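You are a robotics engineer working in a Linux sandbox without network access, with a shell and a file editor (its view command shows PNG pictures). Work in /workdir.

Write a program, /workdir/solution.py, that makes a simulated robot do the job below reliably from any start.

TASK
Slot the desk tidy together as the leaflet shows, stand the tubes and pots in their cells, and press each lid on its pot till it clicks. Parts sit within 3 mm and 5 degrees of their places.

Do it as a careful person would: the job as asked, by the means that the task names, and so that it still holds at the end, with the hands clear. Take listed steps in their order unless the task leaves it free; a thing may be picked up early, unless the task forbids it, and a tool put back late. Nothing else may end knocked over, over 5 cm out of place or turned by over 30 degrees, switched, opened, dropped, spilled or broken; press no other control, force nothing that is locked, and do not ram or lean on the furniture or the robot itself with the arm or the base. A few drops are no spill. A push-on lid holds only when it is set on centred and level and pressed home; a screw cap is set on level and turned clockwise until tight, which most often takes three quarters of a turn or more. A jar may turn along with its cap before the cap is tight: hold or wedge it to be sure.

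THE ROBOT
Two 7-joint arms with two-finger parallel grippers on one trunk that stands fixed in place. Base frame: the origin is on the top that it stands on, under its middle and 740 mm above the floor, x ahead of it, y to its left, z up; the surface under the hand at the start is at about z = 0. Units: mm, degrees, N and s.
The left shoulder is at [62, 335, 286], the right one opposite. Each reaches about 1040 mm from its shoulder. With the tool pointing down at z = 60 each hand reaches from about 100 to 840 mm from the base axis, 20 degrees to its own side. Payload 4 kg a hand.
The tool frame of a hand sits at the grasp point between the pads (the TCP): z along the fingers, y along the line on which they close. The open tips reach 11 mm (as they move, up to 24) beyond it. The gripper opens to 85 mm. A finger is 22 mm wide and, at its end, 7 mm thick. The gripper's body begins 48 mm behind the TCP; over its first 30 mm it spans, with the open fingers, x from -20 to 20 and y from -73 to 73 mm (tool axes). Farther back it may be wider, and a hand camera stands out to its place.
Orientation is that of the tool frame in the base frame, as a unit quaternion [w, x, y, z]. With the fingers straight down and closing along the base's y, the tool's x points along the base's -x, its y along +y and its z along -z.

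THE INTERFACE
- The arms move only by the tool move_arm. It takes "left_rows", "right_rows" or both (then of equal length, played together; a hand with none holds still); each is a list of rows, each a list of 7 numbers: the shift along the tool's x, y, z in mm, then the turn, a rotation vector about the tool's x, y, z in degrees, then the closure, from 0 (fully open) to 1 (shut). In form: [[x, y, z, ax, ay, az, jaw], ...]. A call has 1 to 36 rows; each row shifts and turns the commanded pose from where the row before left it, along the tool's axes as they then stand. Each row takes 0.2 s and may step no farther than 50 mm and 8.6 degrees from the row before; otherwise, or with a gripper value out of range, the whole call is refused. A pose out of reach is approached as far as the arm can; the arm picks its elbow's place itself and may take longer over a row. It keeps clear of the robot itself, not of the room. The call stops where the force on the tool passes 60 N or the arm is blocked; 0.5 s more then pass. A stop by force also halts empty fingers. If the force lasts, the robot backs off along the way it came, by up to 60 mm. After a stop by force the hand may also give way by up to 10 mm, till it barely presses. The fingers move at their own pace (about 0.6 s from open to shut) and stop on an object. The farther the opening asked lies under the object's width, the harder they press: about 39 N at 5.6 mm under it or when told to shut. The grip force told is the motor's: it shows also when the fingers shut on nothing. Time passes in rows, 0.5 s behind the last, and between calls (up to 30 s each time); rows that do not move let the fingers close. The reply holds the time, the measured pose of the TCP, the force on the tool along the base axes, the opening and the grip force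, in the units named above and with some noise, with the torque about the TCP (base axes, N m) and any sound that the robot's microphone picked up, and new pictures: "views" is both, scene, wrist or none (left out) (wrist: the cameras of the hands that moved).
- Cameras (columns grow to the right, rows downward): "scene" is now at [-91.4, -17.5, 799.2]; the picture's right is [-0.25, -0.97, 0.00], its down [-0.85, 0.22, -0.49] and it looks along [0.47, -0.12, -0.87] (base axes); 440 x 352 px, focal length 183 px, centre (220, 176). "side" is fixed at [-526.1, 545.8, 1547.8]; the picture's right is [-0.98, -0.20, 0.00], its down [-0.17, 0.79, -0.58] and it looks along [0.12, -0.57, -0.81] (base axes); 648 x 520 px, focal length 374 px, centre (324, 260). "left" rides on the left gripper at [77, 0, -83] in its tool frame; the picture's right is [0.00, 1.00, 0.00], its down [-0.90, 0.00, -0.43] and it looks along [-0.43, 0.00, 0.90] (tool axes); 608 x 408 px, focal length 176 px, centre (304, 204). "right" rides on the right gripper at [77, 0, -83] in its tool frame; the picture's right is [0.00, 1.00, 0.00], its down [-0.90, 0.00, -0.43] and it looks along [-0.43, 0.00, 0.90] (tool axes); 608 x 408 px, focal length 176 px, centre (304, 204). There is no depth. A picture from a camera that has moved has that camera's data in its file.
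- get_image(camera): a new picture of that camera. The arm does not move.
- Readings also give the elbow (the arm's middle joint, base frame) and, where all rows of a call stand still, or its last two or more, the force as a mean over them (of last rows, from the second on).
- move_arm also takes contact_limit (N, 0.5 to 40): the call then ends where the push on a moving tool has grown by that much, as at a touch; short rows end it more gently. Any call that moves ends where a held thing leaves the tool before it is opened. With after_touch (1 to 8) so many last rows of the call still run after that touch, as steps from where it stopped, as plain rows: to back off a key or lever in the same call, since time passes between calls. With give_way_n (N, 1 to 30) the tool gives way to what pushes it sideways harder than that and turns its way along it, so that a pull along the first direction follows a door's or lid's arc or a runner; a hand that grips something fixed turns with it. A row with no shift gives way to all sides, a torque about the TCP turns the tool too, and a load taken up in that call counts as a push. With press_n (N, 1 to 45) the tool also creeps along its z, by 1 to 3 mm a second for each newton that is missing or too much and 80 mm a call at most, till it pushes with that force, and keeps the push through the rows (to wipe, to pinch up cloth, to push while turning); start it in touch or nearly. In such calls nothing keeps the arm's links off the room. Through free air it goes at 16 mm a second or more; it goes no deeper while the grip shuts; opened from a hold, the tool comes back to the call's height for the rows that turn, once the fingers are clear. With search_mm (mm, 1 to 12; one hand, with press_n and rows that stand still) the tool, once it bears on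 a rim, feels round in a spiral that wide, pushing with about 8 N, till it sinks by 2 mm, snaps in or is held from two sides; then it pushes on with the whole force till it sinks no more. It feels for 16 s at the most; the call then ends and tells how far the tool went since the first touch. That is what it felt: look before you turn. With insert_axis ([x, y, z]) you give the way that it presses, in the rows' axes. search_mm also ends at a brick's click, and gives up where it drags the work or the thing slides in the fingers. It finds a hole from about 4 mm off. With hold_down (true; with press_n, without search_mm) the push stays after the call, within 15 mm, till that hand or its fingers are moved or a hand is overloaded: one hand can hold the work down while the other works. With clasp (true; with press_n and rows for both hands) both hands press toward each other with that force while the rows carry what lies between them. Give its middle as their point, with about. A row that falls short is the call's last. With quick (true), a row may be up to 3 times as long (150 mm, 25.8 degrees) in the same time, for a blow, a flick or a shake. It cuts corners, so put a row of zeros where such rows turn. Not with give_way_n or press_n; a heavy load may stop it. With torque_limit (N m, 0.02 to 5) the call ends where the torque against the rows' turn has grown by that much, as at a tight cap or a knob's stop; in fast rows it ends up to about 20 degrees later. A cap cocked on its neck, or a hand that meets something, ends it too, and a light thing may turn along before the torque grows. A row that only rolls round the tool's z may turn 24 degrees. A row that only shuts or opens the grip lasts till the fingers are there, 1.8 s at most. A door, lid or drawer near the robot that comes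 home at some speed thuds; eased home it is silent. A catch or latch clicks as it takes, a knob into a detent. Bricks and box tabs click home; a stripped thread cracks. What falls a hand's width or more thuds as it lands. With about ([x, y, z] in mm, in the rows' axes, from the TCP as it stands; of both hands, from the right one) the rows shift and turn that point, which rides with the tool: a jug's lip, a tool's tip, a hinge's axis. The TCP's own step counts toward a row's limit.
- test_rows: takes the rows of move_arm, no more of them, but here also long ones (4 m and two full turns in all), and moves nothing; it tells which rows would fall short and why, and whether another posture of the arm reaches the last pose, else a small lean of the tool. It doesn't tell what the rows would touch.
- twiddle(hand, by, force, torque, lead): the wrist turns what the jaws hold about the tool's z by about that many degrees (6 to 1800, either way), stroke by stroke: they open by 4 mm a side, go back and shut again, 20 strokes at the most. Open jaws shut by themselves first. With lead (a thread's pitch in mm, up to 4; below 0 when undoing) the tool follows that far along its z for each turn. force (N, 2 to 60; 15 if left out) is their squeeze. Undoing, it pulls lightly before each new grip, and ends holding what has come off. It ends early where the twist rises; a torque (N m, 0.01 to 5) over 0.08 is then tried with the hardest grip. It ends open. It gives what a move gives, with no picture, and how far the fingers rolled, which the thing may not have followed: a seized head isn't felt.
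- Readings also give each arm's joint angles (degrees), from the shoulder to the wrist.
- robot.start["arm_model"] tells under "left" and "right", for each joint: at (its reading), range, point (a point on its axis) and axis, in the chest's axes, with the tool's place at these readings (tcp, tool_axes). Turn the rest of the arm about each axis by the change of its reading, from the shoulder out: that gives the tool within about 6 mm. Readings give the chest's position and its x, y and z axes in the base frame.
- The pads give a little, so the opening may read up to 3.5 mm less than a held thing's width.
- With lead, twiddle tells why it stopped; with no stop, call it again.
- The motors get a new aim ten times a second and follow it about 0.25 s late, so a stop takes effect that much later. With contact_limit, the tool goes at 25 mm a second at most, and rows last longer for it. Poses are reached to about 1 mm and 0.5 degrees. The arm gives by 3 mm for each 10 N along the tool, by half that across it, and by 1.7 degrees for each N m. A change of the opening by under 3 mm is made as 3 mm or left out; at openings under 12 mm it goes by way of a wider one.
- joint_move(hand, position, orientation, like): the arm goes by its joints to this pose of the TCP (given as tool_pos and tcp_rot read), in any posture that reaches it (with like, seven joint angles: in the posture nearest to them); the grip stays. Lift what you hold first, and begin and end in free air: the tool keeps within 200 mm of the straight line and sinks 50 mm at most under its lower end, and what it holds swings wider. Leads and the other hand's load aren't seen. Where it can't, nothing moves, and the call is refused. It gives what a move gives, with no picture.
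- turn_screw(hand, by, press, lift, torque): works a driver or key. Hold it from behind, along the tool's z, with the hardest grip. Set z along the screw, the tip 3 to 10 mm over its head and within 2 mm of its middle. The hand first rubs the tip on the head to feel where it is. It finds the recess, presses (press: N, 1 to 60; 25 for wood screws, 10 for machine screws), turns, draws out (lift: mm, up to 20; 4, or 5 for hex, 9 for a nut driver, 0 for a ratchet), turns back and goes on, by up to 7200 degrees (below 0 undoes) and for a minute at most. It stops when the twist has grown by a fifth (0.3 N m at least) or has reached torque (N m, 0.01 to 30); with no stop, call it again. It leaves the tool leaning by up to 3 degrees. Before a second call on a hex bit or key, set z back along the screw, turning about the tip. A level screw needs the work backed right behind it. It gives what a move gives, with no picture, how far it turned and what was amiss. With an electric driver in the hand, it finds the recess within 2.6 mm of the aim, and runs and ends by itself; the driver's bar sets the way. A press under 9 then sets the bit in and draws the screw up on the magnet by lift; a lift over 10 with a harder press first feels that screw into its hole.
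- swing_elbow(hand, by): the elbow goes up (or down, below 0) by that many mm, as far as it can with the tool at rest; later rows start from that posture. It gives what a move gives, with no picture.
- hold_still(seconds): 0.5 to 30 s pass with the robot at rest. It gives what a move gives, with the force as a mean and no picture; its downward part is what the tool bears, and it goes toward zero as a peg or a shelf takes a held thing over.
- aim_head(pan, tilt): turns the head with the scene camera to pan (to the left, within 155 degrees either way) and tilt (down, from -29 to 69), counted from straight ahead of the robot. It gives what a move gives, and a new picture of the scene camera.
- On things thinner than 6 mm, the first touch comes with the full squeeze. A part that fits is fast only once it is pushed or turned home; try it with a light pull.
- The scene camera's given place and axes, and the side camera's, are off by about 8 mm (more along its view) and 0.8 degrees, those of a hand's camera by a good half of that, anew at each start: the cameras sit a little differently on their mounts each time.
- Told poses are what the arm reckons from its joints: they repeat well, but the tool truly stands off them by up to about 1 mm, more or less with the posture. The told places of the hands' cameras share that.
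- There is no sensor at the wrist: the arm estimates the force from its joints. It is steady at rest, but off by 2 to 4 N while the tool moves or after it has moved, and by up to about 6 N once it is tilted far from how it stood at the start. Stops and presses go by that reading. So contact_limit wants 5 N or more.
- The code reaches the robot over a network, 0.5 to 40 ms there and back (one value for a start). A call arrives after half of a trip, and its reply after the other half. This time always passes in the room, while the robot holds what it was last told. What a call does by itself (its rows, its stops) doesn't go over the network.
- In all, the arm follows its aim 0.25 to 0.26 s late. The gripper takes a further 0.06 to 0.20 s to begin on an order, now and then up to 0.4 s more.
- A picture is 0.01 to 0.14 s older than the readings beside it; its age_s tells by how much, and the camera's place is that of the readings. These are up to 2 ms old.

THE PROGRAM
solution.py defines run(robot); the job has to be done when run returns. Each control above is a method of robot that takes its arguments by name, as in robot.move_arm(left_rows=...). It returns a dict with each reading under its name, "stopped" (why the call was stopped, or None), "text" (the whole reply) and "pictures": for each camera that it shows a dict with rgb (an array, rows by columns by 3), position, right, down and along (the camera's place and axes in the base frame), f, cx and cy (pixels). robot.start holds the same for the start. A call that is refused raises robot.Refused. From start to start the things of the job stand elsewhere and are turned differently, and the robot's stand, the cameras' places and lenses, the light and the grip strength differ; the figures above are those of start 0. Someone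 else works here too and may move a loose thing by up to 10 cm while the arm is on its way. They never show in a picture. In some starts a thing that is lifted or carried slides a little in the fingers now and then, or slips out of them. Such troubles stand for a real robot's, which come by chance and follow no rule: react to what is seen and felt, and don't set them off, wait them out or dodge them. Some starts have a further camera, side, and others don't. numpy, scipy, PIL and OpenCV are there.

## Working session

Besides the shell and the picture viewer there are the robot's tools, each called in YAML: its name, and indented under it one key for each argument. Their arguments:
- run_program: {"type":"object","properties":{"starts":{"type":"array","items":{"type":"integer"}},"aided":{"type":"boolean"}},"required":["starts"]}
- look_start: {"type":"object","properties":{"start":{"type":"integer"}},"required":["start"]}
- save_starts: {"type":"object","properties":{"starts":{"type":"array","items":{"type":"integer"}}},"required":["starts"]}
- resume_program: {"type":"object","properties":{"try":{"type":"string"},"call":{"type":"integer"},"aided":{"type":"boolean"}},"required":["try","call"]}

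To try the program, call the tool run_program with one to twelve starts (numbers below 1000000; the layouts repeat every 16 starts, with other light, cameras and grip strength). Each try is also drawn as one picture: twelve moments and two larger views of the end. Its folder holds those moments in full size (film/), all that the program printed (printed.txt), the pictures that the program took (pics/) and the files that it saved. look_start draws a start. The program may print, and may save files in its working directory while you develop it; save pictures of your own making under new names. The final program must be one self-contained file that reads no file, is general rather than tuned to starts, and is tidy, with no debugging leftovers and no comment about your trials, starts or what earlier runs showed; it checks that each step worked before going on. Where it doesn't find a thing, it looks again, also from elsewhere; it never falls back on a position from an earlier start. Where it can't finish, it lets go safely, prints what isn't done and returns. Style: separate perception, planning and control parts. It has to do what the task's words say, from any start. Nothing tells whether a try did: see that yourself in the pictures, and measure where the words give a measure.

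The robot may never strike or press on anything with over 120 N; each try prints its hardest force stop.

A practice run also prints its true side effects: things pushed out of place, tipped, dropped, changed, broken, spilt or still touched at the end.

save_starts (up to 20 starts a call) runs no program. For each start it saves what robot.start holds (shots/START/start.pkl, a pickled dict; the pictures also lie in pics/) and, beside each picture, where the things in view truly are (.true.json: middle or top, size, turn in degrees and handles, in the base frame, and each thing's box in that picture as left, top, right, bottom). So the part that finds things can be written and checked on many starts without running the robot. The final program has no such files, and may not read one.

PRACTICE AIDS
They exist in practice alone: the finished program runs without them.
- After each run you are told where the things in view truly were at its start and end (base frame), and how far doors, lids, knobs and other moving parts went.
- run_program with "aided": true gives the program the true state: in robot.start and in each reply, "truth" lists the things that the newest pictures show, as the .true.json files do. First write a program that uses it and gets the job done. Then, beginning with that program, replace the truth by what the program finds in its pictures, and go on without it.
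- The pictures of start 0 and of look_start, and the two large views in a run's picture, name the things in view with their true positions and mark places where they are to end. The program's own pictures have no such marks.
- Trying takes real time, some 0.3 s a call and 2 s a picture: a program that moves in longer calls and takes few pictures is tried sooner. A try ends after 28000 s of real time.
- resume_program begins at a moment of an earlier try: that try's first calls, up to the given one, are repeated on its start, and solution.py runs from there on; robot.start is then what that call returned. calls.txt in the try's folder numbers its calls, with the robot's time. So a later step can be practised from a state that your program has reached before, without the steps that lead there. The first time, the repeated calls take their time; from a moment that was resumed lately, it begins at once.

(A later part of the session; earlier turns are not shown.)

```bash
cd /workdir; sed -n 2420,2766p solution.py
```

```text
        self.search_for(part, pinch.tool.pos)
        return False

    def drag(self, panel, drag):
        """Shifts a fallen panel with the shut fingers, and looks where it has got to."""
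        self.use(drag.arm)
        arm, middle = self.arm, self.scene.loose[panel].apply(panel.middle)
        arm.asked = 0.0
        if drag.on_face:
            self.reach(drag.tool.shifted(-8.0 * UP), UP)
            arm.move(arm.aim.shifted(drag.shift), 4.0, press_n=7.0)
        elif not self.reach(drag.tool, UP) or arm.move(arm.aim.shifted(drag.shift), 5.0, contact_limit=10.0):
            self.scene.bumps.append(arm.tips)
        self.withdraw(0.0)
        self.search_for(panel, middle + arm.pose.pos - drag.tool.pos)
        gone = (self.scene.poses()[panel].apply(panel.middle) - middle) @ drag.shift / (drag.shift @ drag.shift)
        self.pull_slipped = drag.on_face and gone < 0.3

    def hand_over(self, panel, pinch):
        """Picks up a lying panel and passes it to the other hand.  Returns that hand's plan; None if it failed."""
        scene, lay = self.scene, self.scene.loose[panel]
        if not self.pinch(panel, pinch):
            return None
        giver, taker = sorted(self.arms, key=lambda arm: arm is not pinch.arm)
        self.go(pinch.goal @ giver.hold.grasp, pinch.goal.pos[2])
        views, guess = [giver.look()], giver.hold.pose(giver.pose)
        self.arm, taker.asked = taker, approach_opening(panel) + 10.0
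        views += self.views_from(poses_beside(panel, guess, taker))
        fit = fit_held_by_edges(views, panel, guess)
        pose = fit_any_way(views[1:], panel, fit.pose, reaches=(2, 1.5), slack=(1, 1, 1, 0.5, 0.5, 0.5)).pose
        plan = plan_passing(panel, pose, giver.pose, giver.opening, taker, scene, obstacles(panel, scene, self.arms))
        if plan and fit.share() > 0.4:
            if self.reach(pose @ plan.grasp, pose.rot[:, 2]) and self.grip_top(panel, pose):
                self.arm = giver
                self.withdraw(pinch.width + 12.0, -giver.pose.rot[:, 2])
                self.use(taker)
                return plan
            self.give_up_grip(approach_opening(panel) + 10.0, pose.rot[:, 2])
        self.use(giver)
        self.set_down(lay)
        self.search_for(panel, lay.pos)
        return None

    def set_down(self, pose):
        """Brings the held part to a pose on the table or on a tray, and lets it go there."""
        arm, opening = self.arm, self.hold.opening + 9.0
        goal = pose @ self.hold.grasp
        self.go(goal.at_height(self.carrying_height()), self.carrying_height())
        if not arm.move(goal.shifted(15.0 * UP), 10.0, contact_limit=10.0):
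            arm.move(goal.shifted(-6.0 * UP), 3.0, contact_limit=6.0)
        self.withdraw(opening, -arm.pose.rot[:, 2])

    def carrying_height(self):
        return TALLEST + 35.0 + np.linalg.norm(self.hold.grasp.pos)

    def pick_up_panel(self, panel, may_drag):
        """Takes one step toward holding a fallen panel by its top.  Returns the plan for it once it is so held."""
        scene, middle = self.scene, self.scene.loose[panel].apply(panel.middle)
        pinch = plan_handover(panel, scene, self.arms)
        awkward = not pinch or (may_drag and pinch.cost > AWKWARD)
        if awkward and not self.thorough and np.linalg.norm(middle - scene.base.pos) > 150.0:
            raise Baffled(f"the {panel.name} lies badly")
        drag = plan_drag(panel, scene, self.arms, self.pull_slipped) if awkward else None
        if drag:
            self.drag(panel, drag)
        elif pinch:
            return self.hand_over(panel, pinch)
        else:
            scene.bumps.clear()
            self.search_for(panel, middle)
        return None

    def stand_up(self, part):
        """Stands a fallen cup or lid up again, where it or a fitted part stood before."""
        scene = self.scene
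        places = [pose.pos for other, pose in self.stands.items() if other is part or other in scene.fitted]
        pinch = plan_standing_up(part, [*places, scene.loose[part].apply(part.middle)], scene, self.arms)
        if not pinch:
            raise Baffled(f"the {part.name} lies out of the fingers' reach")
        if self.pinch(part, pinch):
            self.set_down(pinch.goal)
            self.search_for(part, pinch.goal.pos)

    def take(self, part):
        """Gets the part into a hand, held by its top.  Returns the plan for it; None if it turns out to be fitted."""
        scene = self.scene
        scene.bumps.clear()
        if part not in scene.loose:
            self.search_for(part, self.strayed.get(part, MEETING_PLACE))
        for tries in range(8):
            if part in scene.fitted:
                return None
            plan = plan_taking(part, scene, self.arms, self.arm)
            if plan:
                if not isinstance(part, Panel) and (part not in self.stands or scene.loose[part].pos[2] < 5.0):
                    self.stands[part] = scene.loose[part]
                leaning = isinstance(part, Panel) and part in self.strayed
                taken = self.take_leaning(part, plan) if leaning else self.take_standing(part, plan, vouched=tries > 1)
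                plan = plan if taken else None
            elif isinstance(part, Panel):
                plan = self.pick_up_panel(part, may_drag=tries % 3 < 2)
            else:
                self.stand_up(part)
            if plan:
                return plan
        raise Baffled(f"the {part.name} could not be taken")


class Job(Handler):
    """Fits the parts in the leaflet's order."""

    def tool_for(self, pose):
        """The tool's pose that brings the held part to a pose in the base's frame."""
        return self.scene.base @ pose @ self.hold.grasp

    def misplacement(self, target):
        """How far the held part is off the target: a shift in the base's axes, and the tilt."""
        pose = self.scene.base.inverse() @ self.hold.pose(self.arm.pose)
        return pose.pos - target.pos, pose.tilt

    def carry_over(self, target):
        """Carries the held part to above its place, and looks there how things stand."""
        height = self.carrying_height()
        for _ in range(3):
            goal = self.tool_for(target).at_height(height)
            self.go(goal, height)
            self.track()
            if apart(self.tool_for(target), goal) < 15.0:
                break

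    def hover(self, pose):
        """Brings the held part exactly to a pose in the base's frame, after a last look.  Returns the tool's pose."""
        for _ in range(3):
            self.carry_over(pose)
            self.arm.move(self.tool_for(pose.shifted(UP)))
            before = self.scene.base
            self.track(trifle=5.0)
            if self.scene.base is before:
                break
        goal = self.tool_for(pose)
        self.arm.move(goal)
        self.arm.settle(goal, 0.3)
        return goal

    def seated(self, target):
        """Whether the held part has gone all the way down, and a panel level too."""
        part = self.hold.part
        self.hold.update(self.arm.look())
        shift, tilt = self.misplacement(target)
        if isinstance(part, Panel):
            return shift[2] < (4.0 if part in self.strayed else 2.2) and tilt < 2.0
        return shift[2] < 27.0

    def slot_sloping(self, panel, target):
        """Tilts the held panel into its groove, feeling to the sides if it catches.  Returns whether it is in."""
        for aside, beyond in ((0.0, 0.0), (0.0, 2.0), (1.5, 2.0), (-1.5, 2.0), (3.0, 4.0), (-3.0, 4.0)):
            legs = tilt_in(panel, self.hold, aside, beyond)
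            start = self.hover(legs[0][0])
            dip, slide, rest = ([self.tool_for(pose) for pose in leg] for leg in legs)
            if not self.arm.guide(start, dip[1:], contact_limit=7.0):
                self.arm.guide(slide[0], slide[1:], contact_limit=9.0)
                self.arm.guide(slide[-1], rest, contact_limit=12.0)
                if self.seated(target):
                    return True
            self.arm.move(self.arm.aim.shifted(14.0 * UP), 4.0)
        return False

    def lower_in(self, part, target):
        """Lowers the held part into its place, feeling to the sides if it catches.  Returns whether it is in."""
        for aside in ((0, 0), (0, 0), (0, 1), (0, -1), (1, 0), (-1, 0), (0, 2), (0, -2)):
            pose = target @ level(*(1.5 if isinstance(part, Panel) else 4.0) * np.array(aside), 0.0)
            start = self.hover(pose.shifted(entry_height(part) * UP))
            end = self.tool_for(self.scene.play @ pose.shifted(-5.0 * UP))
            self.arm.guide(start, straight(start, end, 4.0), contact_limit=8.0)
            if self.seated(target):
                return True
            self.arm.move(self.arm.aim.at_height(start.pos[2]), 8.0)
        return False

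    def press_on(self, lid, target):
        """Sets the held lid on its pot and presses it.  Returns whether it has clicked."""
        for _ in range(2):
            pose = Pose(self.scene.fitted[lid.pot].pos + (lid.pot.height - PLUG) * UP, target.rot)
            start = self.hover(pose.shifted(entry_height(lid) * UP))
            self.arm.guide(start, straight(start, self.tool_for(pose.shifted(-3.0 * UP)), 2.0), contact_limit=8.0)
            for options in ({}, {"search_mm": 5.0}):
                clicked = self.arm.press(28.0, **options)
                if clicked:
                    self.clicked.add(lid)
                    return True
            self.arm.move(self.arm.aim.at_height(start.pos[2]), 4.0)
        return False

    def let_go(self, part):
        """Lets a fitted part go.  Returns where the tool stood, in the base's frame."""
        self.arm.hold = None
        self.arm.grip(release_opening(part))
        stood = self.scene.base.inverse() @ self.arm.pose
        self.withdraw(release_opening(part))
        return stood

    def shift(self, part, stood, by):
        """Grips a fitted part again where the tool stood, and shifts it.  Returns where the tool stands then."""
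        arm, tool, step = self.arm, self.scene.base @ stood, 2.0 * UP + self.scene.base.rot @ by
        if self.reach(tool, UP):
            arm.settle(tool, 0.3)
        if np.linalg.norm(arm.pose.pos - tool.pos) < 2.0:
            arm.grip(gripping_opening(part))
            lifted = arm.pose.shifted(step)
            arm.follow([arm.aim.shifted(2.0 * UP), arm.aim.shifted(step)])
            arm.settle(lifted, 0.3)
            arm.move(arm.aim.shifted(-2.0 * UP))
        return self.let_go(part)

    def centre(self, part, stood):
        """Shifts a cup, or a pot by its lid's knob, toward its place while that helps.  Returns whether it is in view.

        It is gripped again just where the tool stood when it was let go, so only the shift need be exact."""
        off = math.inf
        for tries_left in range(3, -1, -1):
            pose = self.inspect(part)
            if not pose:
                return False
            self.scene.fitted[part] = pose
            before, off = off, apart(pose, self.scene.place(part))
            if off < CENTRED or off > max(before - 0.5, 2.0 * CENTRED) or not tries_left:
                return True
            stood = self.shift(part, stood, self.scene.place(part).pos - pose.pos)

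    def straighten(self, panel):
        """Sets a sloping panel upright if it leans in its groove, as the slotted panels need it."""
        pose = self.inspect(panel)
        aside = top_offset(panel, pose, panel.home) if pose else 0.0
        plan = aside > 2.5 and plan_taking(panel, self.scene, self.arms, self.arm)
        if plan and plan.cost < CRAMPED:
            self.use(plan.arm)
            self.arm.asked = approach_opening(panel) + 2.0 * aside
            if self.reach(self.scene.base @ panel.home @ plan.grasp, UP):
                self.arm.grip(gripping_opening(panel))
            self.let_go(panel)

    def install(self, part):
        """Takes a part and fits it, or looks where it has got to instead."""
        if part is SLOTTED[0]:
            for panel in SLOPING:
                self.straighten(panel)
        plan = self.take(part)
        if not plan:
            return
        target = spun(part.home, plan.spin_to)
        fitting = self.slot_sloping if part in SLOPING else self.press_on if part in LIDS else self.lower_in
        if isinstance(part, Panel) and part in self.strayed:
            self.check_grip()
        fits = fitting(part, target)
        if not fits and isinstance(part, Panel):
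            self.check_grip()
            fits = fitting(part, target)
        if fits:
            stood = self.let_go(part)
            self.scene.fitted[part] = part.home
            if not (self.inspect(part) if isinstance(part, Panel) else self.centre(part, stood)):
                self.search_for(part, self.scene.base.apply(part.home.pos))
        else:
            self.set_down(self.stands[part])
            self.search_for(part, self.stands[part].pos)

    def fit(self, part):
        """Goes on till the part is seen to be in its place."""
        for _ in range(5):
            try:
                self.install(part)
            except Dropped as drop:
                self.search_for(part, *drop.args)
            if part in self.scene.fitted:
                return
        raise Baffled(f"the {part.name} would not go in")

    def do_step(self, parts):
        """Fits the parts of one step.  One that is hard to get at waits till the others are out of its way."""
        for thorough in (False, True) if len(parts) > 1 else (True,):
            self.thorough = thorough
            for part in parts:
                if part in self.scene.fitted:
                    continue
                if part in self.strayed:
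                    self.scene.loose.pop(part, None)
                try:
                    self.fit(part)
                except Baffled:
                    if thorough:
                        raise

    def review(self, part):
        """A last look at a tube or at a lidded pot, which is centred again if it has shifted."""
        scene = self.scene
        for _ in range(3):
            pose = self.inspect(part)
            if not pose:
                self.search_for(part, scene.base.apply(part.home.pos))
                self.do_step([part])
                continue
            scene.fitted[part] = pose
            plan = apart(pose, scene.place(part)) > 1.5 * CENTRED and plan_taking(part, scene, self.arms, self.arm)
            if not plan or plan.cost > CRAMPED:
                return
            self.use(plan.arm)
            self.arm.asked = release_opening(part)
            self.centre(part, spun(pose, plan.spin_from) @ plan.grasp)

    def do(self):
        self.survey()
        for step in STEPS:
            self.do_step(step)
        for part in TUBES + LIDS:
            self.review(part)
        for part in TUBES + LIDS:
            if apart(self.scene.fitted[part], self.scene.place(part)) > TOLERANCE:
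                raise Stuck(f"the {part.name} is not centred in its cell")

    def empty_hand(self):
        """Sets down what the hand holds: where it stood or, failing that, right below."""
        with contextlib.suppress(Stuck):
            if self.hold.part in self.stands:
                self.set_down(self.stands[self.hold.part])
        if self.hold:
            self.arm.move(self.arm.aim.at_height(0.0), 5.0, contact_limit=8.0)
            self.withdraw(self.hold.opening + 9.0)

    def clear_hands(self):
        """Empties both hands and takes them out of the way."""
        for arm in self.arms:
            if arm.hold:
                self.arm = arm
                with contextlib.suppress(Dropped):
                    self.empty_hand()
        self.use(None)


def run(robot):
    job = Job(robot)
    try:
        job.do()
    except Exception as trouble:  # Whatever it is, the hands have to be cleared.
        missing = ", ".join(part.name for part in PARTS if part not in job.scene.fitted)
        print(f"Not finished: {trouble}.  Not fitted: {missing or 'none'}.")
    with contextlib.suppress(Stuck, robot.Refused):
        job.clear_hands()
```

run_program:
  starts: [169,170,171,172,173,174,175,176,177,178,179,180]
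  aided: false

```text
start 169: the program ran to its end; ended at 905 s after 641 calls; force stops 0; side effects: none; picture: runs/037_start169/film.png
truly, at the start (base frame, mm): grooved base middle [327.0, -75.0, 8.0], turned -94.0 degrees; sloping panel middle [355.0, 163.0, 43.0], turned -90.0 degrees; sloping panel middle [355.0, 129.0, 43.0], turned -90.0 degrees; sloping panel middle [355.0, 95.0, 43.0], turned -90.0 degrees; sloping panel middle [355.0, 61.0, 43.0], turned -90.0 degrees; low slotted panel middle [436.0, -100.0, 23.0], turned -90.0 degrees; medium slotted panel middle [470.0, -100.0, 30.0], turned -90.0 degrees; tall slotted panel middle [504.0, -100.0, 37.0], turned -90.0 degrees; blue pen tube middle [486.0, -276.0, 56.0], turned -76.0 degrees; teal pen tube middle [270.0, -322.0, 50.0], turned 73.0 degrees; purple pen tube middle [361.0, -226.0, 44.0], turned -154.0 degrees; red little pot middle [198.0, -233.0, 31.0], turned -57.0 degrees; orange little pot middle [161.0, -131.0, 31.0], turned -34.0 degrees; yellow little pot middle [402.0, -354.0, 31.0], turned 113.0 degrees; red pot lid middle [115.0, -1.0, 13.0], turned 41.0 degrees; orange pot lid middle [476.0, 77.0, 13.0], turned 81.0 degrees
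truly, at the end (base frame, mm): grooved base middle [325.0, -75.0, 8.0], turned -93.0 degrees; sloping panel middle [330.0, 9.0, 44.0], turned -93.0 degrees; sloping panel middle [326.0, -46.0, 44.0], turned -93.0 degrees; sloping panel middle [323.0, -102.0, 44.0], turned -93.0 degrees; sloping panel middle [320.0, -158.0, 44.0], turned -93.0 degrees; low slotted panel middle [269.0, -71.0, 32.0], turned -93.0 degrees; medium slotted panel middle [325.0, -74.0, 39.0], turned -93.0 degrees; tall slotted panel middle [381.0, -77.0, 46.0], turned -93.0 degrees; blue pen tube middle [357.0, -21.0, 71.0], turned -19.0 degrees; teal pen tube middle [354.0, -76.0, 65.0], turned 132.0 degrees; purple pen tube middle [350.0, -132.0, 59.0], turned -47.0 degrees; red little pot middle [300.0, -17.0, 46.0], turned -39.0 degrees; orange little pot middle [299.0, -73.0, 46.0], turned -8.0 degrees; yellow little pot middle [295.0, -129.0, 46.0], turned 149.0 degrees; red pot lid middle [300.0, -17.0, 84.0], turned 18.0 degrees; orange pot lid middle [299.0, -73.0, 84.0], turned 87.0 degrees

start 170: the program ran to its end; ended at 776 s after 561 calls; force stops 0; side effects: none; picture: runs/037_start170/film.png
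truly, at the start (base frame, mm): grooved base middle [333.0, 15.0, 8.0], turned -88.0 degrees; sloping panel middle [355.0, 263.0, 43.0], turned -90.0 degrees; sloping panel middle [355.0, 229.0, 43.0], turned -90.0 degrees; sloping panel middle [355.0, 195.0, 43.0], turned -90.0 degrees; sloping panel middle [355.0, 161.0, 43.0], turned -90.0 degrees; low slotted panel middle [436.0, 0.0, 23.0], turned -90.0 degrees; medium slotted panel middle [470.0, 0.0, 30.0], turned -90.0 degrees; tall slotted panel middle [504.0, 0.0, 37.0], turned -90.0 degrees; blue pen tube middle [333.0, -306.0, 56.0], turned -151.0 degrees; teal pen tube middle [412.0, -260.0, 50.0], turned 49.0 degrees; purple pen tube middle [100.0, 87.0, 44.0], turned -77.0 degrees; red little pot middle [166.0, -59.0, 31.0], turned -156.0 degrees; orange little pot middle [289.0, -179.0, 31.0], turned -42.0 degrees; yellow little pot middle [98.0, -147.0, 31.0], turned 44.0 degrees; red pot lid middle [200.0, 109.0, 13.0], turned 15.0 degrees; orange pot lid middle [383.0, -166.0, 13.0], turned -162.0 degrees
truly, at the end (base frame, mm): grooved base middle [335.0, 15.0, 8.0], turned -88.0 degrees; sloping panel middle [332.0, 99.0, 44.0], turned -88.0 degrees; sloping panel middle [334.0, 43.0, 44.0], turned -88.0 degrees; sloping panel middle [336.0, -13.0, 44.0], turned -88.0 degrees; sloping panel middle [338.0, -69.0, 44.0], turned -88.0 degrees; low slotted panel middle [279.0, 13.0, 32.0], turned -88.0 degrees; medium slotted panel middle [335.0, 15.0, 39.0], turned -88.0 degrees; tall slotted panel middle [391.0, 17.0, 46.0], turned -88.0 degrees; blue pen tube middle [362.0, 73.0, 71.0], turned -98.0 degrees; teal pen tube middle [364.0, 16.0, 65.0], turned 91.0 degrees; purple pen tube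 middle [366.0, -41.0, 59.0], turned 25.0 degrees; red little pot middle [305.0, 71.0, 46.0], turned -174.0 degrees; orange little pot middle [308.0, 13.0, 46.0], turned 31.0 degrees; yellow little pot middle [310.0, -43.0, 46.0], turned 65.0 degrees; red pot lid middle [305.0, 71.0, 84.0], turned 27.0 degrees; orange pot lid middle [308.0, 13.0, 84.0], turned -160.0 degrees

start 171: the program ran to its end; ended at 800 s after 559 calls; force stops 0; side effects: none; picture: runs/037_start171/film.png
truly, at the start (base frame, mm): grooved base middle [310.0, -54.0, 8.0], turned -86.0 degrees; sloping panel middle [355.0, 213.0, 43.0], turned -90.0 degrees; sloping panel middle [355.0, 179.0, 43.0], turned -90.0 degrees; sloping panel middle [355.0, 145.0, 43.0], turned -90.0 degrees; sloping panel middle [355.0, 111.0, 43.0], turned -90.0 degrees; low slotted panel middle [436.0, -50.0, 23.0], turned -90.0 degrees; medium slotted panel middle [470.0, -50.0, 30.0], turned -90.0 degrees; tall slotted panel middle [504.0, -50.0, 37.0], turned -90.0 degrees; blue pen tube middle [574.0, -342.0, 56.0], turned -114.0 degrees; teal pen tube middle [470.0, -226.0, 50.0], turned -97.0 degrees; purple pen tube middle [375.0, -238.0, 44.0], turned -7.0 degrees; red little pot middle [168.0, -248.0, 31.0], turned 24.0 degrees; orange little pot middle [164.0, -167.0, 31.0], turned 118.0 degrees; yellow little pot middle [495.0, -314.0, 31.0], turned -78.0 degrees; red pot lid middle [124.0, 59.0, 13.0], turned -70.0 degrees; orange pot lid middle [478.0, 91.0, 13.0], turned -90.0 degrees
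truly, at the end (base frame, mm): grooved base middle [317.0, -54.0, 8.0], turned -86.0 degrees; sloping panel middle [311.0, 29.0, 44.0], turned -86.0 degrees; sloping panel middle [315.0, -27.0, 44.0], turned -86.0 degrees; sloping panel middle [318.0, -83.0, 44.0], turned -86.0 degrees; sloping panel middle [323.0, -139.0, 44.0], turned -86.0 degrees; low slotted panel middle [261.0, -59.0, 32.0], turned -86.0 degrees; medium slotted panel middle [317.0, -55.0, 39.0], turned -86.0 degrees; tall slotted panel middle [373.0, -51.0, 46.0], turned -86.0 degrees; blue pen tube middle [341.0, 3.0, 71.0], turned -50.0 degrees; teal pen tube middle [345.0, -52.0, 65.0], turned -63.0 degrees; purple pen tube middle [348.0, -107.0, 59.0], turned -3.0 degrees; red little pot middle [284.0, -1.0, 46.0], turned 156.0 degrees; orange little pot middle [288.0, -55.0, 46.0], turned 142.0 degrees; yellow little pot middle [293.0, -113.0, 46.0], turned -44.0 degrees; red pot lid middle [284.0, -1.0, 84.0], turned -96.0 degrees; orange pot lid middle [288.0, -55.0, 84.0], turned -86.0 degrees

start 172: the program ran to its end; ended at 1170 s after 755 calls; force stops 0; side effects: none; picture: runs/037_start172/film.png
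truly, at the start (base frame, mm): grooved base middle [313.0, -84.0, 8.0], turned -89.0 degrees; sloping panel middle [355.0, 163.0, 43.0], turned -90.0 degrees; sloping panel middle [355.0, 129.0, 43.0], turned -90.0 degrees; sloping panel middle [355.0, 95.0, 43.0], turned -90.0 degrees; sloping panel middle [355.0, 61.0, 43.0], turned -90.0 degrees; low slotted panel middle [436.0, -100.0, 23.0], turned -90.0 degrees; medium slotted panel middle [470.0, -100.0, 30.0], turned -90.0 degrees; tall slotted panel middle [504.0, -100.0, 37.0], turned -90.0 degrees; blue pen tube middle [525.0, -405.0, 56.0], turned -66.0 degrees; teal pen tube middle [425.0, -320.0, 50.0], turned -115.0 degrees; purple pen tube middle [375.0, -231.0, 44.0], turned 68.0 degrees; red little pot middle [154.0, -196.0, 31.0], turned 124.0 degrees; orange little pot middle [243.0, -246.0, 31.0], turned 39.0 degrees; yellow little pot middle [180.0, -395.0, 31.0], turned -66.0 degrees; red pot lid middle [107.0, -86.0, 13.0], turned -58.0 degrees; orange pot lid middle [611.0, 173.0, 13.0], turned 156.0 degrees
truly, at the end (base frame, mm): grooved base middle [312.0, -86.0, 8.0], turned -89.0 degrees; sloping panel middle [310.0, -2.0, 44.0], turned -89.0 degrees; sloping panel middle [311.0, -58.0, 44.0], turned -89.0 degrees; sloping panel middle [311.0, -114.0, 44.0], turned -89.0 degrees; sloping panel middle [312.0, -170.0, 44.0], turned -89.0 degrees; low slotted panel middle [255.0, -87.0, 32.0], turned -89.0 degrees; medium slotted panel middle [311.0, -87.0, 39.0], turned -89.0 degrees; tall slotted panel middle [367.0, -86.0, 46.0], turned -89.0 degrees; blue pen tube middle [339.0, -31.0, 71.0], turned -5.0 degrees; teal pen tube middle [340.0, -87.0, 65.0], turned -85.0 degrees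; purple pen tube middle [341.0, -141.0, 59.0], turned 178.0 degrees; red little pot middle [282.0, -30.0, 46.0], turned 124.0 degrees; orange little pot middle [283.0, -85.0, 46.0], turned 81.0 degrees; yellow little pot middle [283.0, -143.0, 46.0], turned 9.0 degrees; red pot lid middle [282.0, -30.0, 84.0], turned -90.0 degrees; orange pot lid middle [283.0, -85.0, 84.0], turned 107.0 degrees

start 173: the program ran to its end; ended at 736 s after 510 calls; force stops 0; side effects: none; picture: runs/037_start173/film.png
truly, at the start (base frame, mm): grooved base middle [283.0, 15.0, 8.0], turned -90.0 degrees; sloping panel middle [355.0, 263.0, 43.0], turned -90.0 degrees; sloping panel middle [355.0, 229.0, 43.0], turned -90.0 degrees; sloping panel middle [355.0, 195.0, 43.0], turned -90.0 degrees; sloping panel middle [355.0, 161.0, 43.0], turned -90.0 degrees; low slotted panel middle [436.0, 0.0, 23.0], turned -90.0 degrees; medium slotted panel middle [470.0, 0.0, 30.0], turned -90.0 degrees; tall slotted panel middle [504.0, 0.0, 37.0], turned -90.0 degrees; blue pen tube middle [471.0, -197.0, 56.0], turned -111.0 degrees; teal pen tube middle [244.0, -133.0, 50.0], turned -137.0 degrees; purple pen tube middle [375.0, -231.0, 44.0], turned 90.0 degrees; red little pot middle [527.0, -282.0, 31.0], turned 36.0 degrees; orange little pot middle [147.0, 87.0, 31.0], turned 47.0 degrees; yellow little pot middle [107.0, -113.0, 31.0], turned -146.0 degrees; red pot lid middle [165.0, 176.0, 13.0], turned -65.0 degrees; orange pot lid middle [490.0, 222.0, 13.0], turned 177.0 degrees
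truly, at the end (base frame, mm): grooved base middle [290.0, 13.0, 8.0], turned -89.0 degrees; sloping panel middle [289.0, 97.0, 44.0], turned -89.0 degrees; sloping panel middle [290.0, 41.0, 44.0], turned -89.0 degrees; sloping panel middle [291.0, -15.0, 44.0], turned -89.0 degrees; sloping panel middle [292.0, -71.0, 44.0], turned -89.0 degrees; low slotted panel middle [235.0, 12.0, 32.0], turned -89.0 degrees; medium slotted panel middle [290.0, 13.0, 39.0], turned -89.0 degrees; tall slotted panel middle [346.0, 13.0, 46.0], turned -89.0 degrees; blue pen tube middle [317.0, 70.0, 71.0], turned -68.0 degrees; teal pen tube middle [317.0, 13.0, 65.0], turned -116.0 degrees; purple pen tube middle [319.0, -43.0, 59.0], turned 91.0 degrees; red little pot middle [261.0, 69.0, 46.0], turned 147.0 degrees; orange little pot middle [261.0, 13.0, 46.0], turned 29.0 degrees; yellow little pot middle [263.0, -42.0, 46.0], turned -124.0 degrees; red pot lid middle [128.0, 213.0, 13.0], turned -69.0 degrees; orange pot lid middle [490.0, 222.0, 13.0], turned 177.0 degrees
Not finished: the right arm didn't get through (fell short).  Not fitted: red pot lid, orange pot lid, yellow pot lid.

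start 174: the program ran to its end; ended at 786 s after 526 calls; force stops 0; side effects: none; picture: runs/037_start174/film.png
truly, at the start (base frame, mm): grooved base middle [309.0, -80.0, 8.0], turned -87.0 degrees; sloping panel middle [355.0, 163.0, 43.0], turned -90.0 degrees; sloping panel middle [355.0, 129.0, 43.0], turned -90.0 degrees; sloping panel middle [355.0, 95.0, 43.0], turned -90.0 degrees; sloping panel middle [355.0, 61.0, 43.0], turned -90.0 degrees; low slotted panel middle [436.0, -100.0, 23.0], turned -90.0 degrees; medium slotted panel middle [470.0, -100.0, 30.0], turned -90.0 degrees; tall slotted panel middle [504.0, -100.0, 37.0], turned -90.0 degrees; blue pen tube middle [305.0, -238.0, 56.0], turned -35.0 degrees; teal pen tube middle [450.0, -419.0, 50.0], turned -161.0 degrees; purple pen tube middle [449.0, -302.0, 44.0], turned -118.0 degrees; red little pot middle [259.0, -322.0, 31.0], turned -110.0 degrees; orange little pot middle [146.0, -148.0, 31.0], turned 96.0 degrees; yellow little pot middle [358.0, -367.0, 31.0], turned 124.0 degrees; red pot lid middle [167.0, 74.0, 13.0], turned 160.0 degrees; orange pot lid middle [483.0, 56.0, 13.0], turned 19.0 degrees
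truly, at the end (base frame, mm): grooved base middle [305.0, -81.0, 8.0], turned -88.0 degrees; sloping panel middle [301.0, 2.0, 44.0], turned -88.0 degrees; sloping panel middle [304.0, -54.0, 44.0], turned -88.0 degrees; sloping panel middle [306.0, -110.0, 44.0], turned -88.0 degrees; sloping panel middle [308.0, -165.0, 44.0], turned -88.0 degrees; low slotted panel middle [249.0, -84.0, 32.0], turned -88.0 degrees; medium slotted panel middle [305.0, -82.0, 39.0], turned -88.0 degrees; tall slotted panel middle [361.0, -79.0, 46.0], turned -88.0 degrees; blue pen tube middle [331.0, -24.0, 71.0], turned -2.0 degrees; teal pen tube middle [333.0, -80.0, 65.0], turned -110.0 degrees; purple pen tube middle [336.0, -135.0, 59.0], turned 13.0 degrees; red little pot middle [274.0, -25.0, 46.0], turned 75.0 degrees; orange little pot middle [277.0, -82.0, 46.0], turned 108.0 degrees; yellow little pot middle [278.0, -138.0, 46.0], turned 167.0 degrees; red pot lid middle [274.0, -25.0, 84.0], turned 132.0 degrees; orange pot lid middle [277.0, -82.0, 84.0], turned 21.0 degrees

start 175: the program ran to its end; ended at 880 s after 626 calls; force stops 0; side effects: none; picture: runs/037_start175/film.png
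truly, at the start (base frame, mm): grooved base middle [299.0, -38.0, 8.0], turned -88.0 degrees; sloping panel middle [355.0, 213.0, 43.0], turned -90.0 degrees; sloping panel middle [355.0, 179.0, 43.0], turned -90.0 degrees; sloping panel middle [355.0, 145.0, 43.0], turned -90.0 degrees; sloping panel middle [355.0, 111.0, 43.0], turned -90.0 degrees; low slotted panel middle [436.0, -50.0, 23.0], turned -90.0 degrees; medium slotted panel middle [470.0, -50.0, 30.0], turned -90.0 degrees; tall slotted panel middle [504.0, -50.0, 37.0], turned -90.0 degrees; blue pen tube middle [433.0, -235.0, 56.0], turned -96.0 degrees; teal pen tube middle [439.0, -364.0, 50.0], turned -179.0 degrees; purple pen tube middle [163.0, -24.0, 44.0], turned -173.0 degrees; red little pot middle [236.0, -233.0, 31.0], turned -99.0 degrees; orange little pot middle [308.0, -199.0, 31.0], turned -32.0 degrees; yellow little pot middle [574.0, -318.0, 31.0], turned -42.0 degrees; red pot lid middle [146.0, 187.0, 13.0], turned 56.0 degrees; orange pot lid middle [481.0, 92.0, 13.0], turned -6.0 degrees
truly, at the end (base frame, mm): grooved base middle [308.0, -38.0, 8.0], turned -87.0 degrees; sloping panel middle [304.0, 46.0, 44.0], turned -87.0 degrees; sloping panel middle [306.0, -10.0, 44.0], turned -87.0 degrees; sloping panel middle [310.0, -66.0, 44.0], turned -87.0 degrees; sloping panel middle [313.0, -122.0, 44.0], turned -87.0 degrees; low slotted panel middle [252.0, -41.0, 32.0], turned -87.0 degrees; medium slotted panel middle [308.0, -38.0, 39.0], turned -87.0 degrees; tall slotted panel middle [364.0, -35.0, 46.0], turned -87.0 degrees; blue pen tube middle [333.0, 19.0, 71.0], turned -64.0 degrees; teal pen tube middle [337.0, -37.0, 65.0], turned -126.0 degrees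; purple pen tube middle [340.0, -92.0, 59.0], turned -78.0 degrees; red little pot middle [277.0, 17.0, 46.0], turned -97.0 degrees; orange little pot middle [281.0, -39.0, 46.0], turned -29.0 degrees; yellow little pot middle [283.0, -96.0, 46.0], turned -80.0 degrees; red pot lid middle [277.0, 17.0, 84.0], turned 29.0 degrees; orange pot lid middle [281.0, -39.0, 84.0], turned -2.0 degrees

start 176: the program ran to its end; ended at 976 s after 664 calls; force stops 0; side effects: none; picture: runs/037_start176/film.png
truly, at the start (base frame, mm): grooved base middle [230.0, -117.0, 8.0], turned -6.0 degrees; sloping panel middle [355.0, 163.0, 43.0], turned -90.0 degrees; sloping panel middle [355.0, 129.0, 43.0], turned -90.0 degrees; sloping panel middle [355.0, 95.0, 43.0], turned -90.0 degrees; sloping panel middle [355.0, 61.0, 43.0], turned -90.0 degrees; low slotted panel middle [436.0, -100.0, 23.0], turned -90.0 degrees; medium slotted panel middle [470.0, -100.0, 30.0], turned -90.0 degrees; tall slotted panel middle [504.0, -100.0, 37.0], turned -90.0 degrees; blue pen tube middle [424.0, -285.0, 56.0], turned 99.0 degrees; teal pen tube middle [391.0, -382.0, 50.0], turned 6.0 degrees; purple pen tube middle [110.0, -248.0, 44.0], turned -104.0 degrees; red little pot middle [177.0, -351.0, 31.0], turned -178.0 degrees; orange little pot middle [299.0, -243.0, 31.0], turned -86.0 degrees; yellow little pot middle [489.0, -409.0, 31.0], turned 30.0 degrees; red pot lid middle [193.0, 123.0, 13.0], turned -98.0 degrees; orange pot lid middle [482.0, 180.0, 13.0], turned 17.0 degrees
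truly, at the end (base frame, mm): grooved base middle [231.0, -115.0, 8.0], turned -6.0 degrees; sloping panel middle [147.0, -107.0, 44.0], turned -6.0 degrees; sloping panel middle [203.0, -113.0, 44.0], turned -6.0 degrees; sloping panel middle [258.0, -118.0, 44.0], turned -6.0 degrees; sloping panel middle [314.0, -124.0, 44.0], turned -5.0 degrees; low slotted panel middle [226.0, -172.0, 32.0], turned -6.0 degrees; medium slotted panel middle [230.0, -115.0, 39.0], turned -6.0 degrees; tall slotted panel middle [236.0, -60.0, 46.0], turned -5.0 degrees; blue pen tube middle [178.0, -82.0, 71.0], turned 154.0 degrees; teal pen tube middle [233.0, -87.0, 65.0], turned 111.0 degrees; purple pen tube middle [288.0, -92.0, 59.0], turned -81.0 degrees; red little pot middle [173.0, -138.0, 46.0], turned 59.0 degrees; orange little pot middle [228.0, -143.0, 46.0], turned -80.0 degrees; yellow little pot middle [284.0, -149.0, 46.0], turned 113.0 degrees; red pot lid middle [173.0, -138.0, 84.0], turned -146.0 degrees; orange pot lid middle [228.0, -143.0, 84.0], turned -28.0 degrees

start 177: the program ran to its end; ended at 866 s after 624 calls; force stops 0; side effects: none; picture: runs/037_start177/film.png
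truly, at the start (base frame, mm): grooved base middle [311.0, -45.0, 8.0], turned -86.0 degrees; sloping panel middle [355.0, 213.0, 43.0], turned -90.0 degrees; sloping panel middle [355.0, 179.0, 43.0], turned -90.0 degrees; sloping panel middle [355.0, 145.0, 43.0], turned -90.0 degrees; sloping panel middle [355.0, 111.0, 43.0], turned -90.0 degrees; low slotted panel middle [436.0, -50.0, 23.0], turned -90.0 degrees; medium slotted panel middle [470.0, -50.0, 30.0], turned -90.0 degrees; tall slotted panel middle [504.0, -50.0, 37.0], turned -90.0 degrees; blue pen tube middle [343.0, -364.0, 56.0], turned -23.0 degrees; teal pen tube middle [159.0, -227.0, 50.0], turned -55.0 degrees; purple pen tube middle [463.0, -228.0, 44.0], turned -122.0 degrees; red little pot middle [250.0, -208.0, 31.0], turned -99.0 degrees; orange little pot middle [178.0, 7.0, 31.0], turned -134.0 degrees; yellow little pot middle [592.0, -321.0, 31.0], turned -123.0 degrees; red pot lid middle [135.0, -91.0, 13.0], turned 119.0 degrees; orange pot lid middle [576.0, 233.0, 13.0], turned 123.0 degrees
truly, at the end (base frame, mm): grooved base middle [318.0, -46.0, 8.0], turned -86.0 degrees; sloping panel middle [313.0, 37.0, 44.0], turned -86.0 degrees; sloping panel middle [316.0, -19.0, 44.0], turned -86.0 degrees; sloping panel middle [320.0, -75.0, 44.0], turned -86.0 degrees; sloping panel middle [324.0, -131.0, 44.0], turned -86.0 degrees; low slotted panel middle [262.0, -51.0, 32.0], turned -86.0 degrees; medium slotted panel middle [318.0, -47.0, 39.0], turned -86.0 degrees; tall slotted panel middle [375.0, -43.0, 46.0], turned -86.0 degrees; blue pen tube middle [342.0, 12.0, 71.0], turned 41.0 degrees; teal pen tube middle [347.0, -44.0, 65.0], turned -30.0 degrees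; purple pen tube middle [350.0, -100.0, 59.0], turned -98.0 degrees; red little pot middle [286.0, 8.0, 46.0], turned -124.0 degrees; orange little pot middle [290.0, -48.0, 46.0], turned -90.0 degrees; yellow little pot middle [292.0, -104.0, 46.0], turned -90.0 degrees; red pot lid middle [286.0, 8.0, 84.0], turned 74.0 degrees; orange pot lid middle [290.0, -48.0, 84.0], turned 76.0 degrees

start 178: the program ran to its end; ended at 1366 s after 884 calls; force stops 0; side effects: none; picture: runs/037_start178/film.png
truly, at the start (base frame, mm): grooved base middle [276.0, -60.0, 8.0], turned 6.0 degrees; sloping panel middle [355.0, 263.0, 43.0], turned -90.0 degrees; sloping panel middle [355.0, 229.0, 43.0], turned -90.0 degrees; sloping panel middle [355.0, 195.0, 43.0], turned -90.0 degrees; sloping panel middle [355.0, 161.0, 43.0], turned -90.0 degrees; low slotted panel middle [436.0, 0.0, 23.0], turned -90.0 degrees; medium slotted panel middle [470.0, 0.0, 30.0], turned -90.0 degrees; tall slotted panel middle [504.0, 0.0, 37.0], turned -90.0 degrees; blue pen tube middle [491.0, -310.0, 56.0], turned -43.0 degrees; teal pen tube middle [460.0, -199.0, 50.0], turned -17.0 degrees; purple pen tube middle [365.0, -253.0, 44.0], turned 57.0 degrees; red little pot middle [122.0, -17.0, 31.0], turned 92.0 degrees; orange little pot middle [361.0, -326.0, 31.0], turned 89.0 degrees; yellow little pot middle [247.0, -200.0, 31.0], turned -170.0 degrees; red pot lid middle [86.0, 116.0, 13.0], turned 68.0 degrees; orange pot lid middle [495.0, 259.0, 13.0], turned 102.0 degrees
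truly, at the end (base frame, mm): grooved base middle [277.0, -56.0, 8.0], turned 7.0 degrees; sloping panel middle [194.0, -66.0, 44.0], turned 7.0 degrees; sloping panel middle [250.0, -60.0, 44.0], turned 7.0 degrees; sloping panel middle [305.0, -53.0, 44.0], turned 7.0 degrees; sloping panel middle [361.0, -47.0, 44.0], turned 7.0 degrees; low slotted panel middle [284.0, -112.0, 32.0], turned 7.0 degrees; medium slotted panel middle [278.0, -56.0, 39.0], turned 7.0 degrees; tall slotted panel middle [271.0, 0.0, 46.0], turned 7.0 degrees; blue pen tube middle [219.0, -35.0, 71.0], turned 77.0 degrees; teal pen tube middle [273.0, -27.0, 65.0], turned 9.0 degrees; purple pen tube middle [329.0, -21.0, 59.0], turned 94.0 degrees; red little pot middle [225.0, -91.0, 46.0], turned 109.0 degrees; orange little pot middle [281.0, -84.0, 46.0], turned 175.0 degrees; yellow little pot middle [336.0, -78.0, 46.0], turned -114.0 degrees; red pot lid middle [225.0, -91.0, 84.0], turned 34.0 degrees; orange pot lid middle [281.0, -84.0, 84.0], turned 49.0 degrees

start 179: the program ran to its end; ended at 843 s after 575 calls; force stops 0; side effects: none; picture: runs/037_start179/film.png
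truly, at the start (base frame, mm): grooved base middle [228.0, -47.0, 8.0], turned 180.0 degrees; sloping panel middle [355.0, 263.0, 43.0], turned -90.0 degrees; sloping panel middle [355.0, 229.0, 43.0], turned -90.0 degrees; sloping panel middle [355.0, 195.0, 43.0], turned -90.0 degrees; sloping panel middle [355.0, 161.0, 43.0], turned -90.0 degrees; low slotted panel middle [436.0, 0.0, 23.0], turned -90.0 degrees; medium slotted panel middle [470.0, 0.0, 30.0], turned -90.0 degrees; tall slotted panel middle [504.0, 0.0, 37.0], turned -90.0 degrees; blue pen tube middle [437.0, -290.0, 56.0], turned 34.0 degrees; teal pen tube middle [333.0, -283.0, 50.0], turned 27.0 degrees; purple pen tube middle [567.0, -289.0, 44.0], turned 119.0 degrees; red little pot middle [197.0, -230.0, 31.0], turned 51.0 degrees; orange little pot middle [405.0, -182.0, 31.0], turned 105.0 degrees; yellow little pot middle [314.0, -198.0, 31.0], turned -47.0 degrees; red pot lid middle [370.0, 84.0, 13.0], turned -100.0 degrees; orange pot lid middle [261.0, 91.0, 13.0], turned 109.0 degrees
truly, at the end (base frame, mm): grooved base middle [227.0, -54.0, 8.0], turned 179.0 degrees; sloping panel middle [311.0, -55.0, 44.0], turned 179.0 degrees; sloping panel middle [255.0, -54.0, 44.0], turned 179.0 degrees; sloping panel middle [199.0, -54.0, 44.0], turned 179.0 degrees; sloping panel middle [143.0, -53.0, 44.0], turned 179.0 degrees; low slotted panel middle [227.0, 2.0, 32.0], turned 179.0 degrees; medium slotted panel middle [226.0, -54.0, 39.0], turned 179.0 degrees; tall slotted panel middle [226.0, -110.0, 46.0], turned 179.0 degrees; blue pen tube middle [284.0, -83.0, 71.0], turned 93.0 degrees; teal pen tube middle [227.0, -81.0, 65.0], turned 127.0 degrees; purple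 pen tube middle [170.0, -81.0, 59.0], turned 178.0 degrees; red little pot middle [284.0, -26.0, 46.0], turned 52.0 degrees; orange little pot middle [227.0, -26.0, 46.0], turned 104.0 degrees; yellow little pot middle [172.0, -26.0, 46.0], turned -59.0 degrees; red pot lid middle [284.0, -26.0, 84.0], turned -120.0 degrees; orange pot lid middle [227.0, -26.0, 84.0], turned 98.0 degrees

start 180: the program ran to its end; ended at 937 s after 622 calls; force stops 0; side effects: none; picture: runs/037_start180/film.png
truly, at the start (base frame, mm): grooved base middle [170.0, -32.0, 8.0], turned 75.0 degrees; sloping panel middle [355.0, 263.0, 43.0], turned -90.0 degrees; sloping panel middle [355.0, 229.0, 43.0], turned -90.0 degrees; sloping panel middle [355.0, 195.0, 43.0], turned -90.0 degrees; sloping panel middle [355.0, 161.0, 43.0], turned -90.0 degrees; low slotted panel middle [436.0, 0.0, 23.0], turned -90.0 degrees; medium slotted panel middle [470.0, 0.0, 30.0], turned -90.0 degrees; tall slotted panel middle [504.0, 0.0, 37.0], turned -90.0 degrees; blue pen tube middle [572.0, -292.0, 56.0], turned 44.0 degrees; teal pen tube middle [426.0, -278.0, 50.0], turned -140.0 degrees; purple pen tube middle [469.0, -201.0, 44.0], turned 31.0 degrees; red little pot middle [362.0, -192.0, 31.0], turned -88.0 degrees; orange little pot middle [166.0, -218.0, 31.0], turned -76.0 degrees; yellow little pot middle [336.0, -301.0, 31.0], turned 115.0 degrees; red pot lid middle [159.0, 185.0, 13.0], turned -42.0 degrees; orange pot lid middle [328.0, 83.0, 13.0], turned -105.0 degrees
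truly, at the end (base frame, mm): grooved base middle [167.0, -31.0, 8.0], turned 75.0 degrees; sloping panel middle [146.0, -112.0, 44.0], turned 75.0 degrees; sloping panel middle [161.0, -58.0, 44.0], turned 75.0 degrees; sloping panel middle [176.0, -4.0, 44.0], turned 75.0 degrees; sloping panel middle [190.0, 50.0, 44.0], turned 75.0 degrees; low slotted panel middle [223.0, -45.0, 32.0], turned 75.0 degrees; medium slotted panel middle [168.0, -30.0, 39.0], turned 75.0 degrees; tall slotted panel middle [114.0, -16.0, 46.0], turned 75.0 degrees; blue pen tube middle [126.0, -77.0, 71.0], turned 118.0 degrees; teal pen tube middle [140.0, -23.0, 65.0], turned -75.0 degrees; purple pen tube middle [155.0, 30.0, 59.0], turned -73.0 degrees; red little pot middle [181.0, -93.0, 46.0], turned -4.0 degrees; orange little pot middle [196.0, -39.0, 46.0], turned -41.0 degrees; yellow little pot middle [210.0, 16.0, 46.0], turned 170.0 degrees; red pot lid middle [181.0, -93.0, 84.0], turned -57.0 degrees; orange pot lid middle [196.0, -39.0, 84.0], turned -100.0 degrees
```

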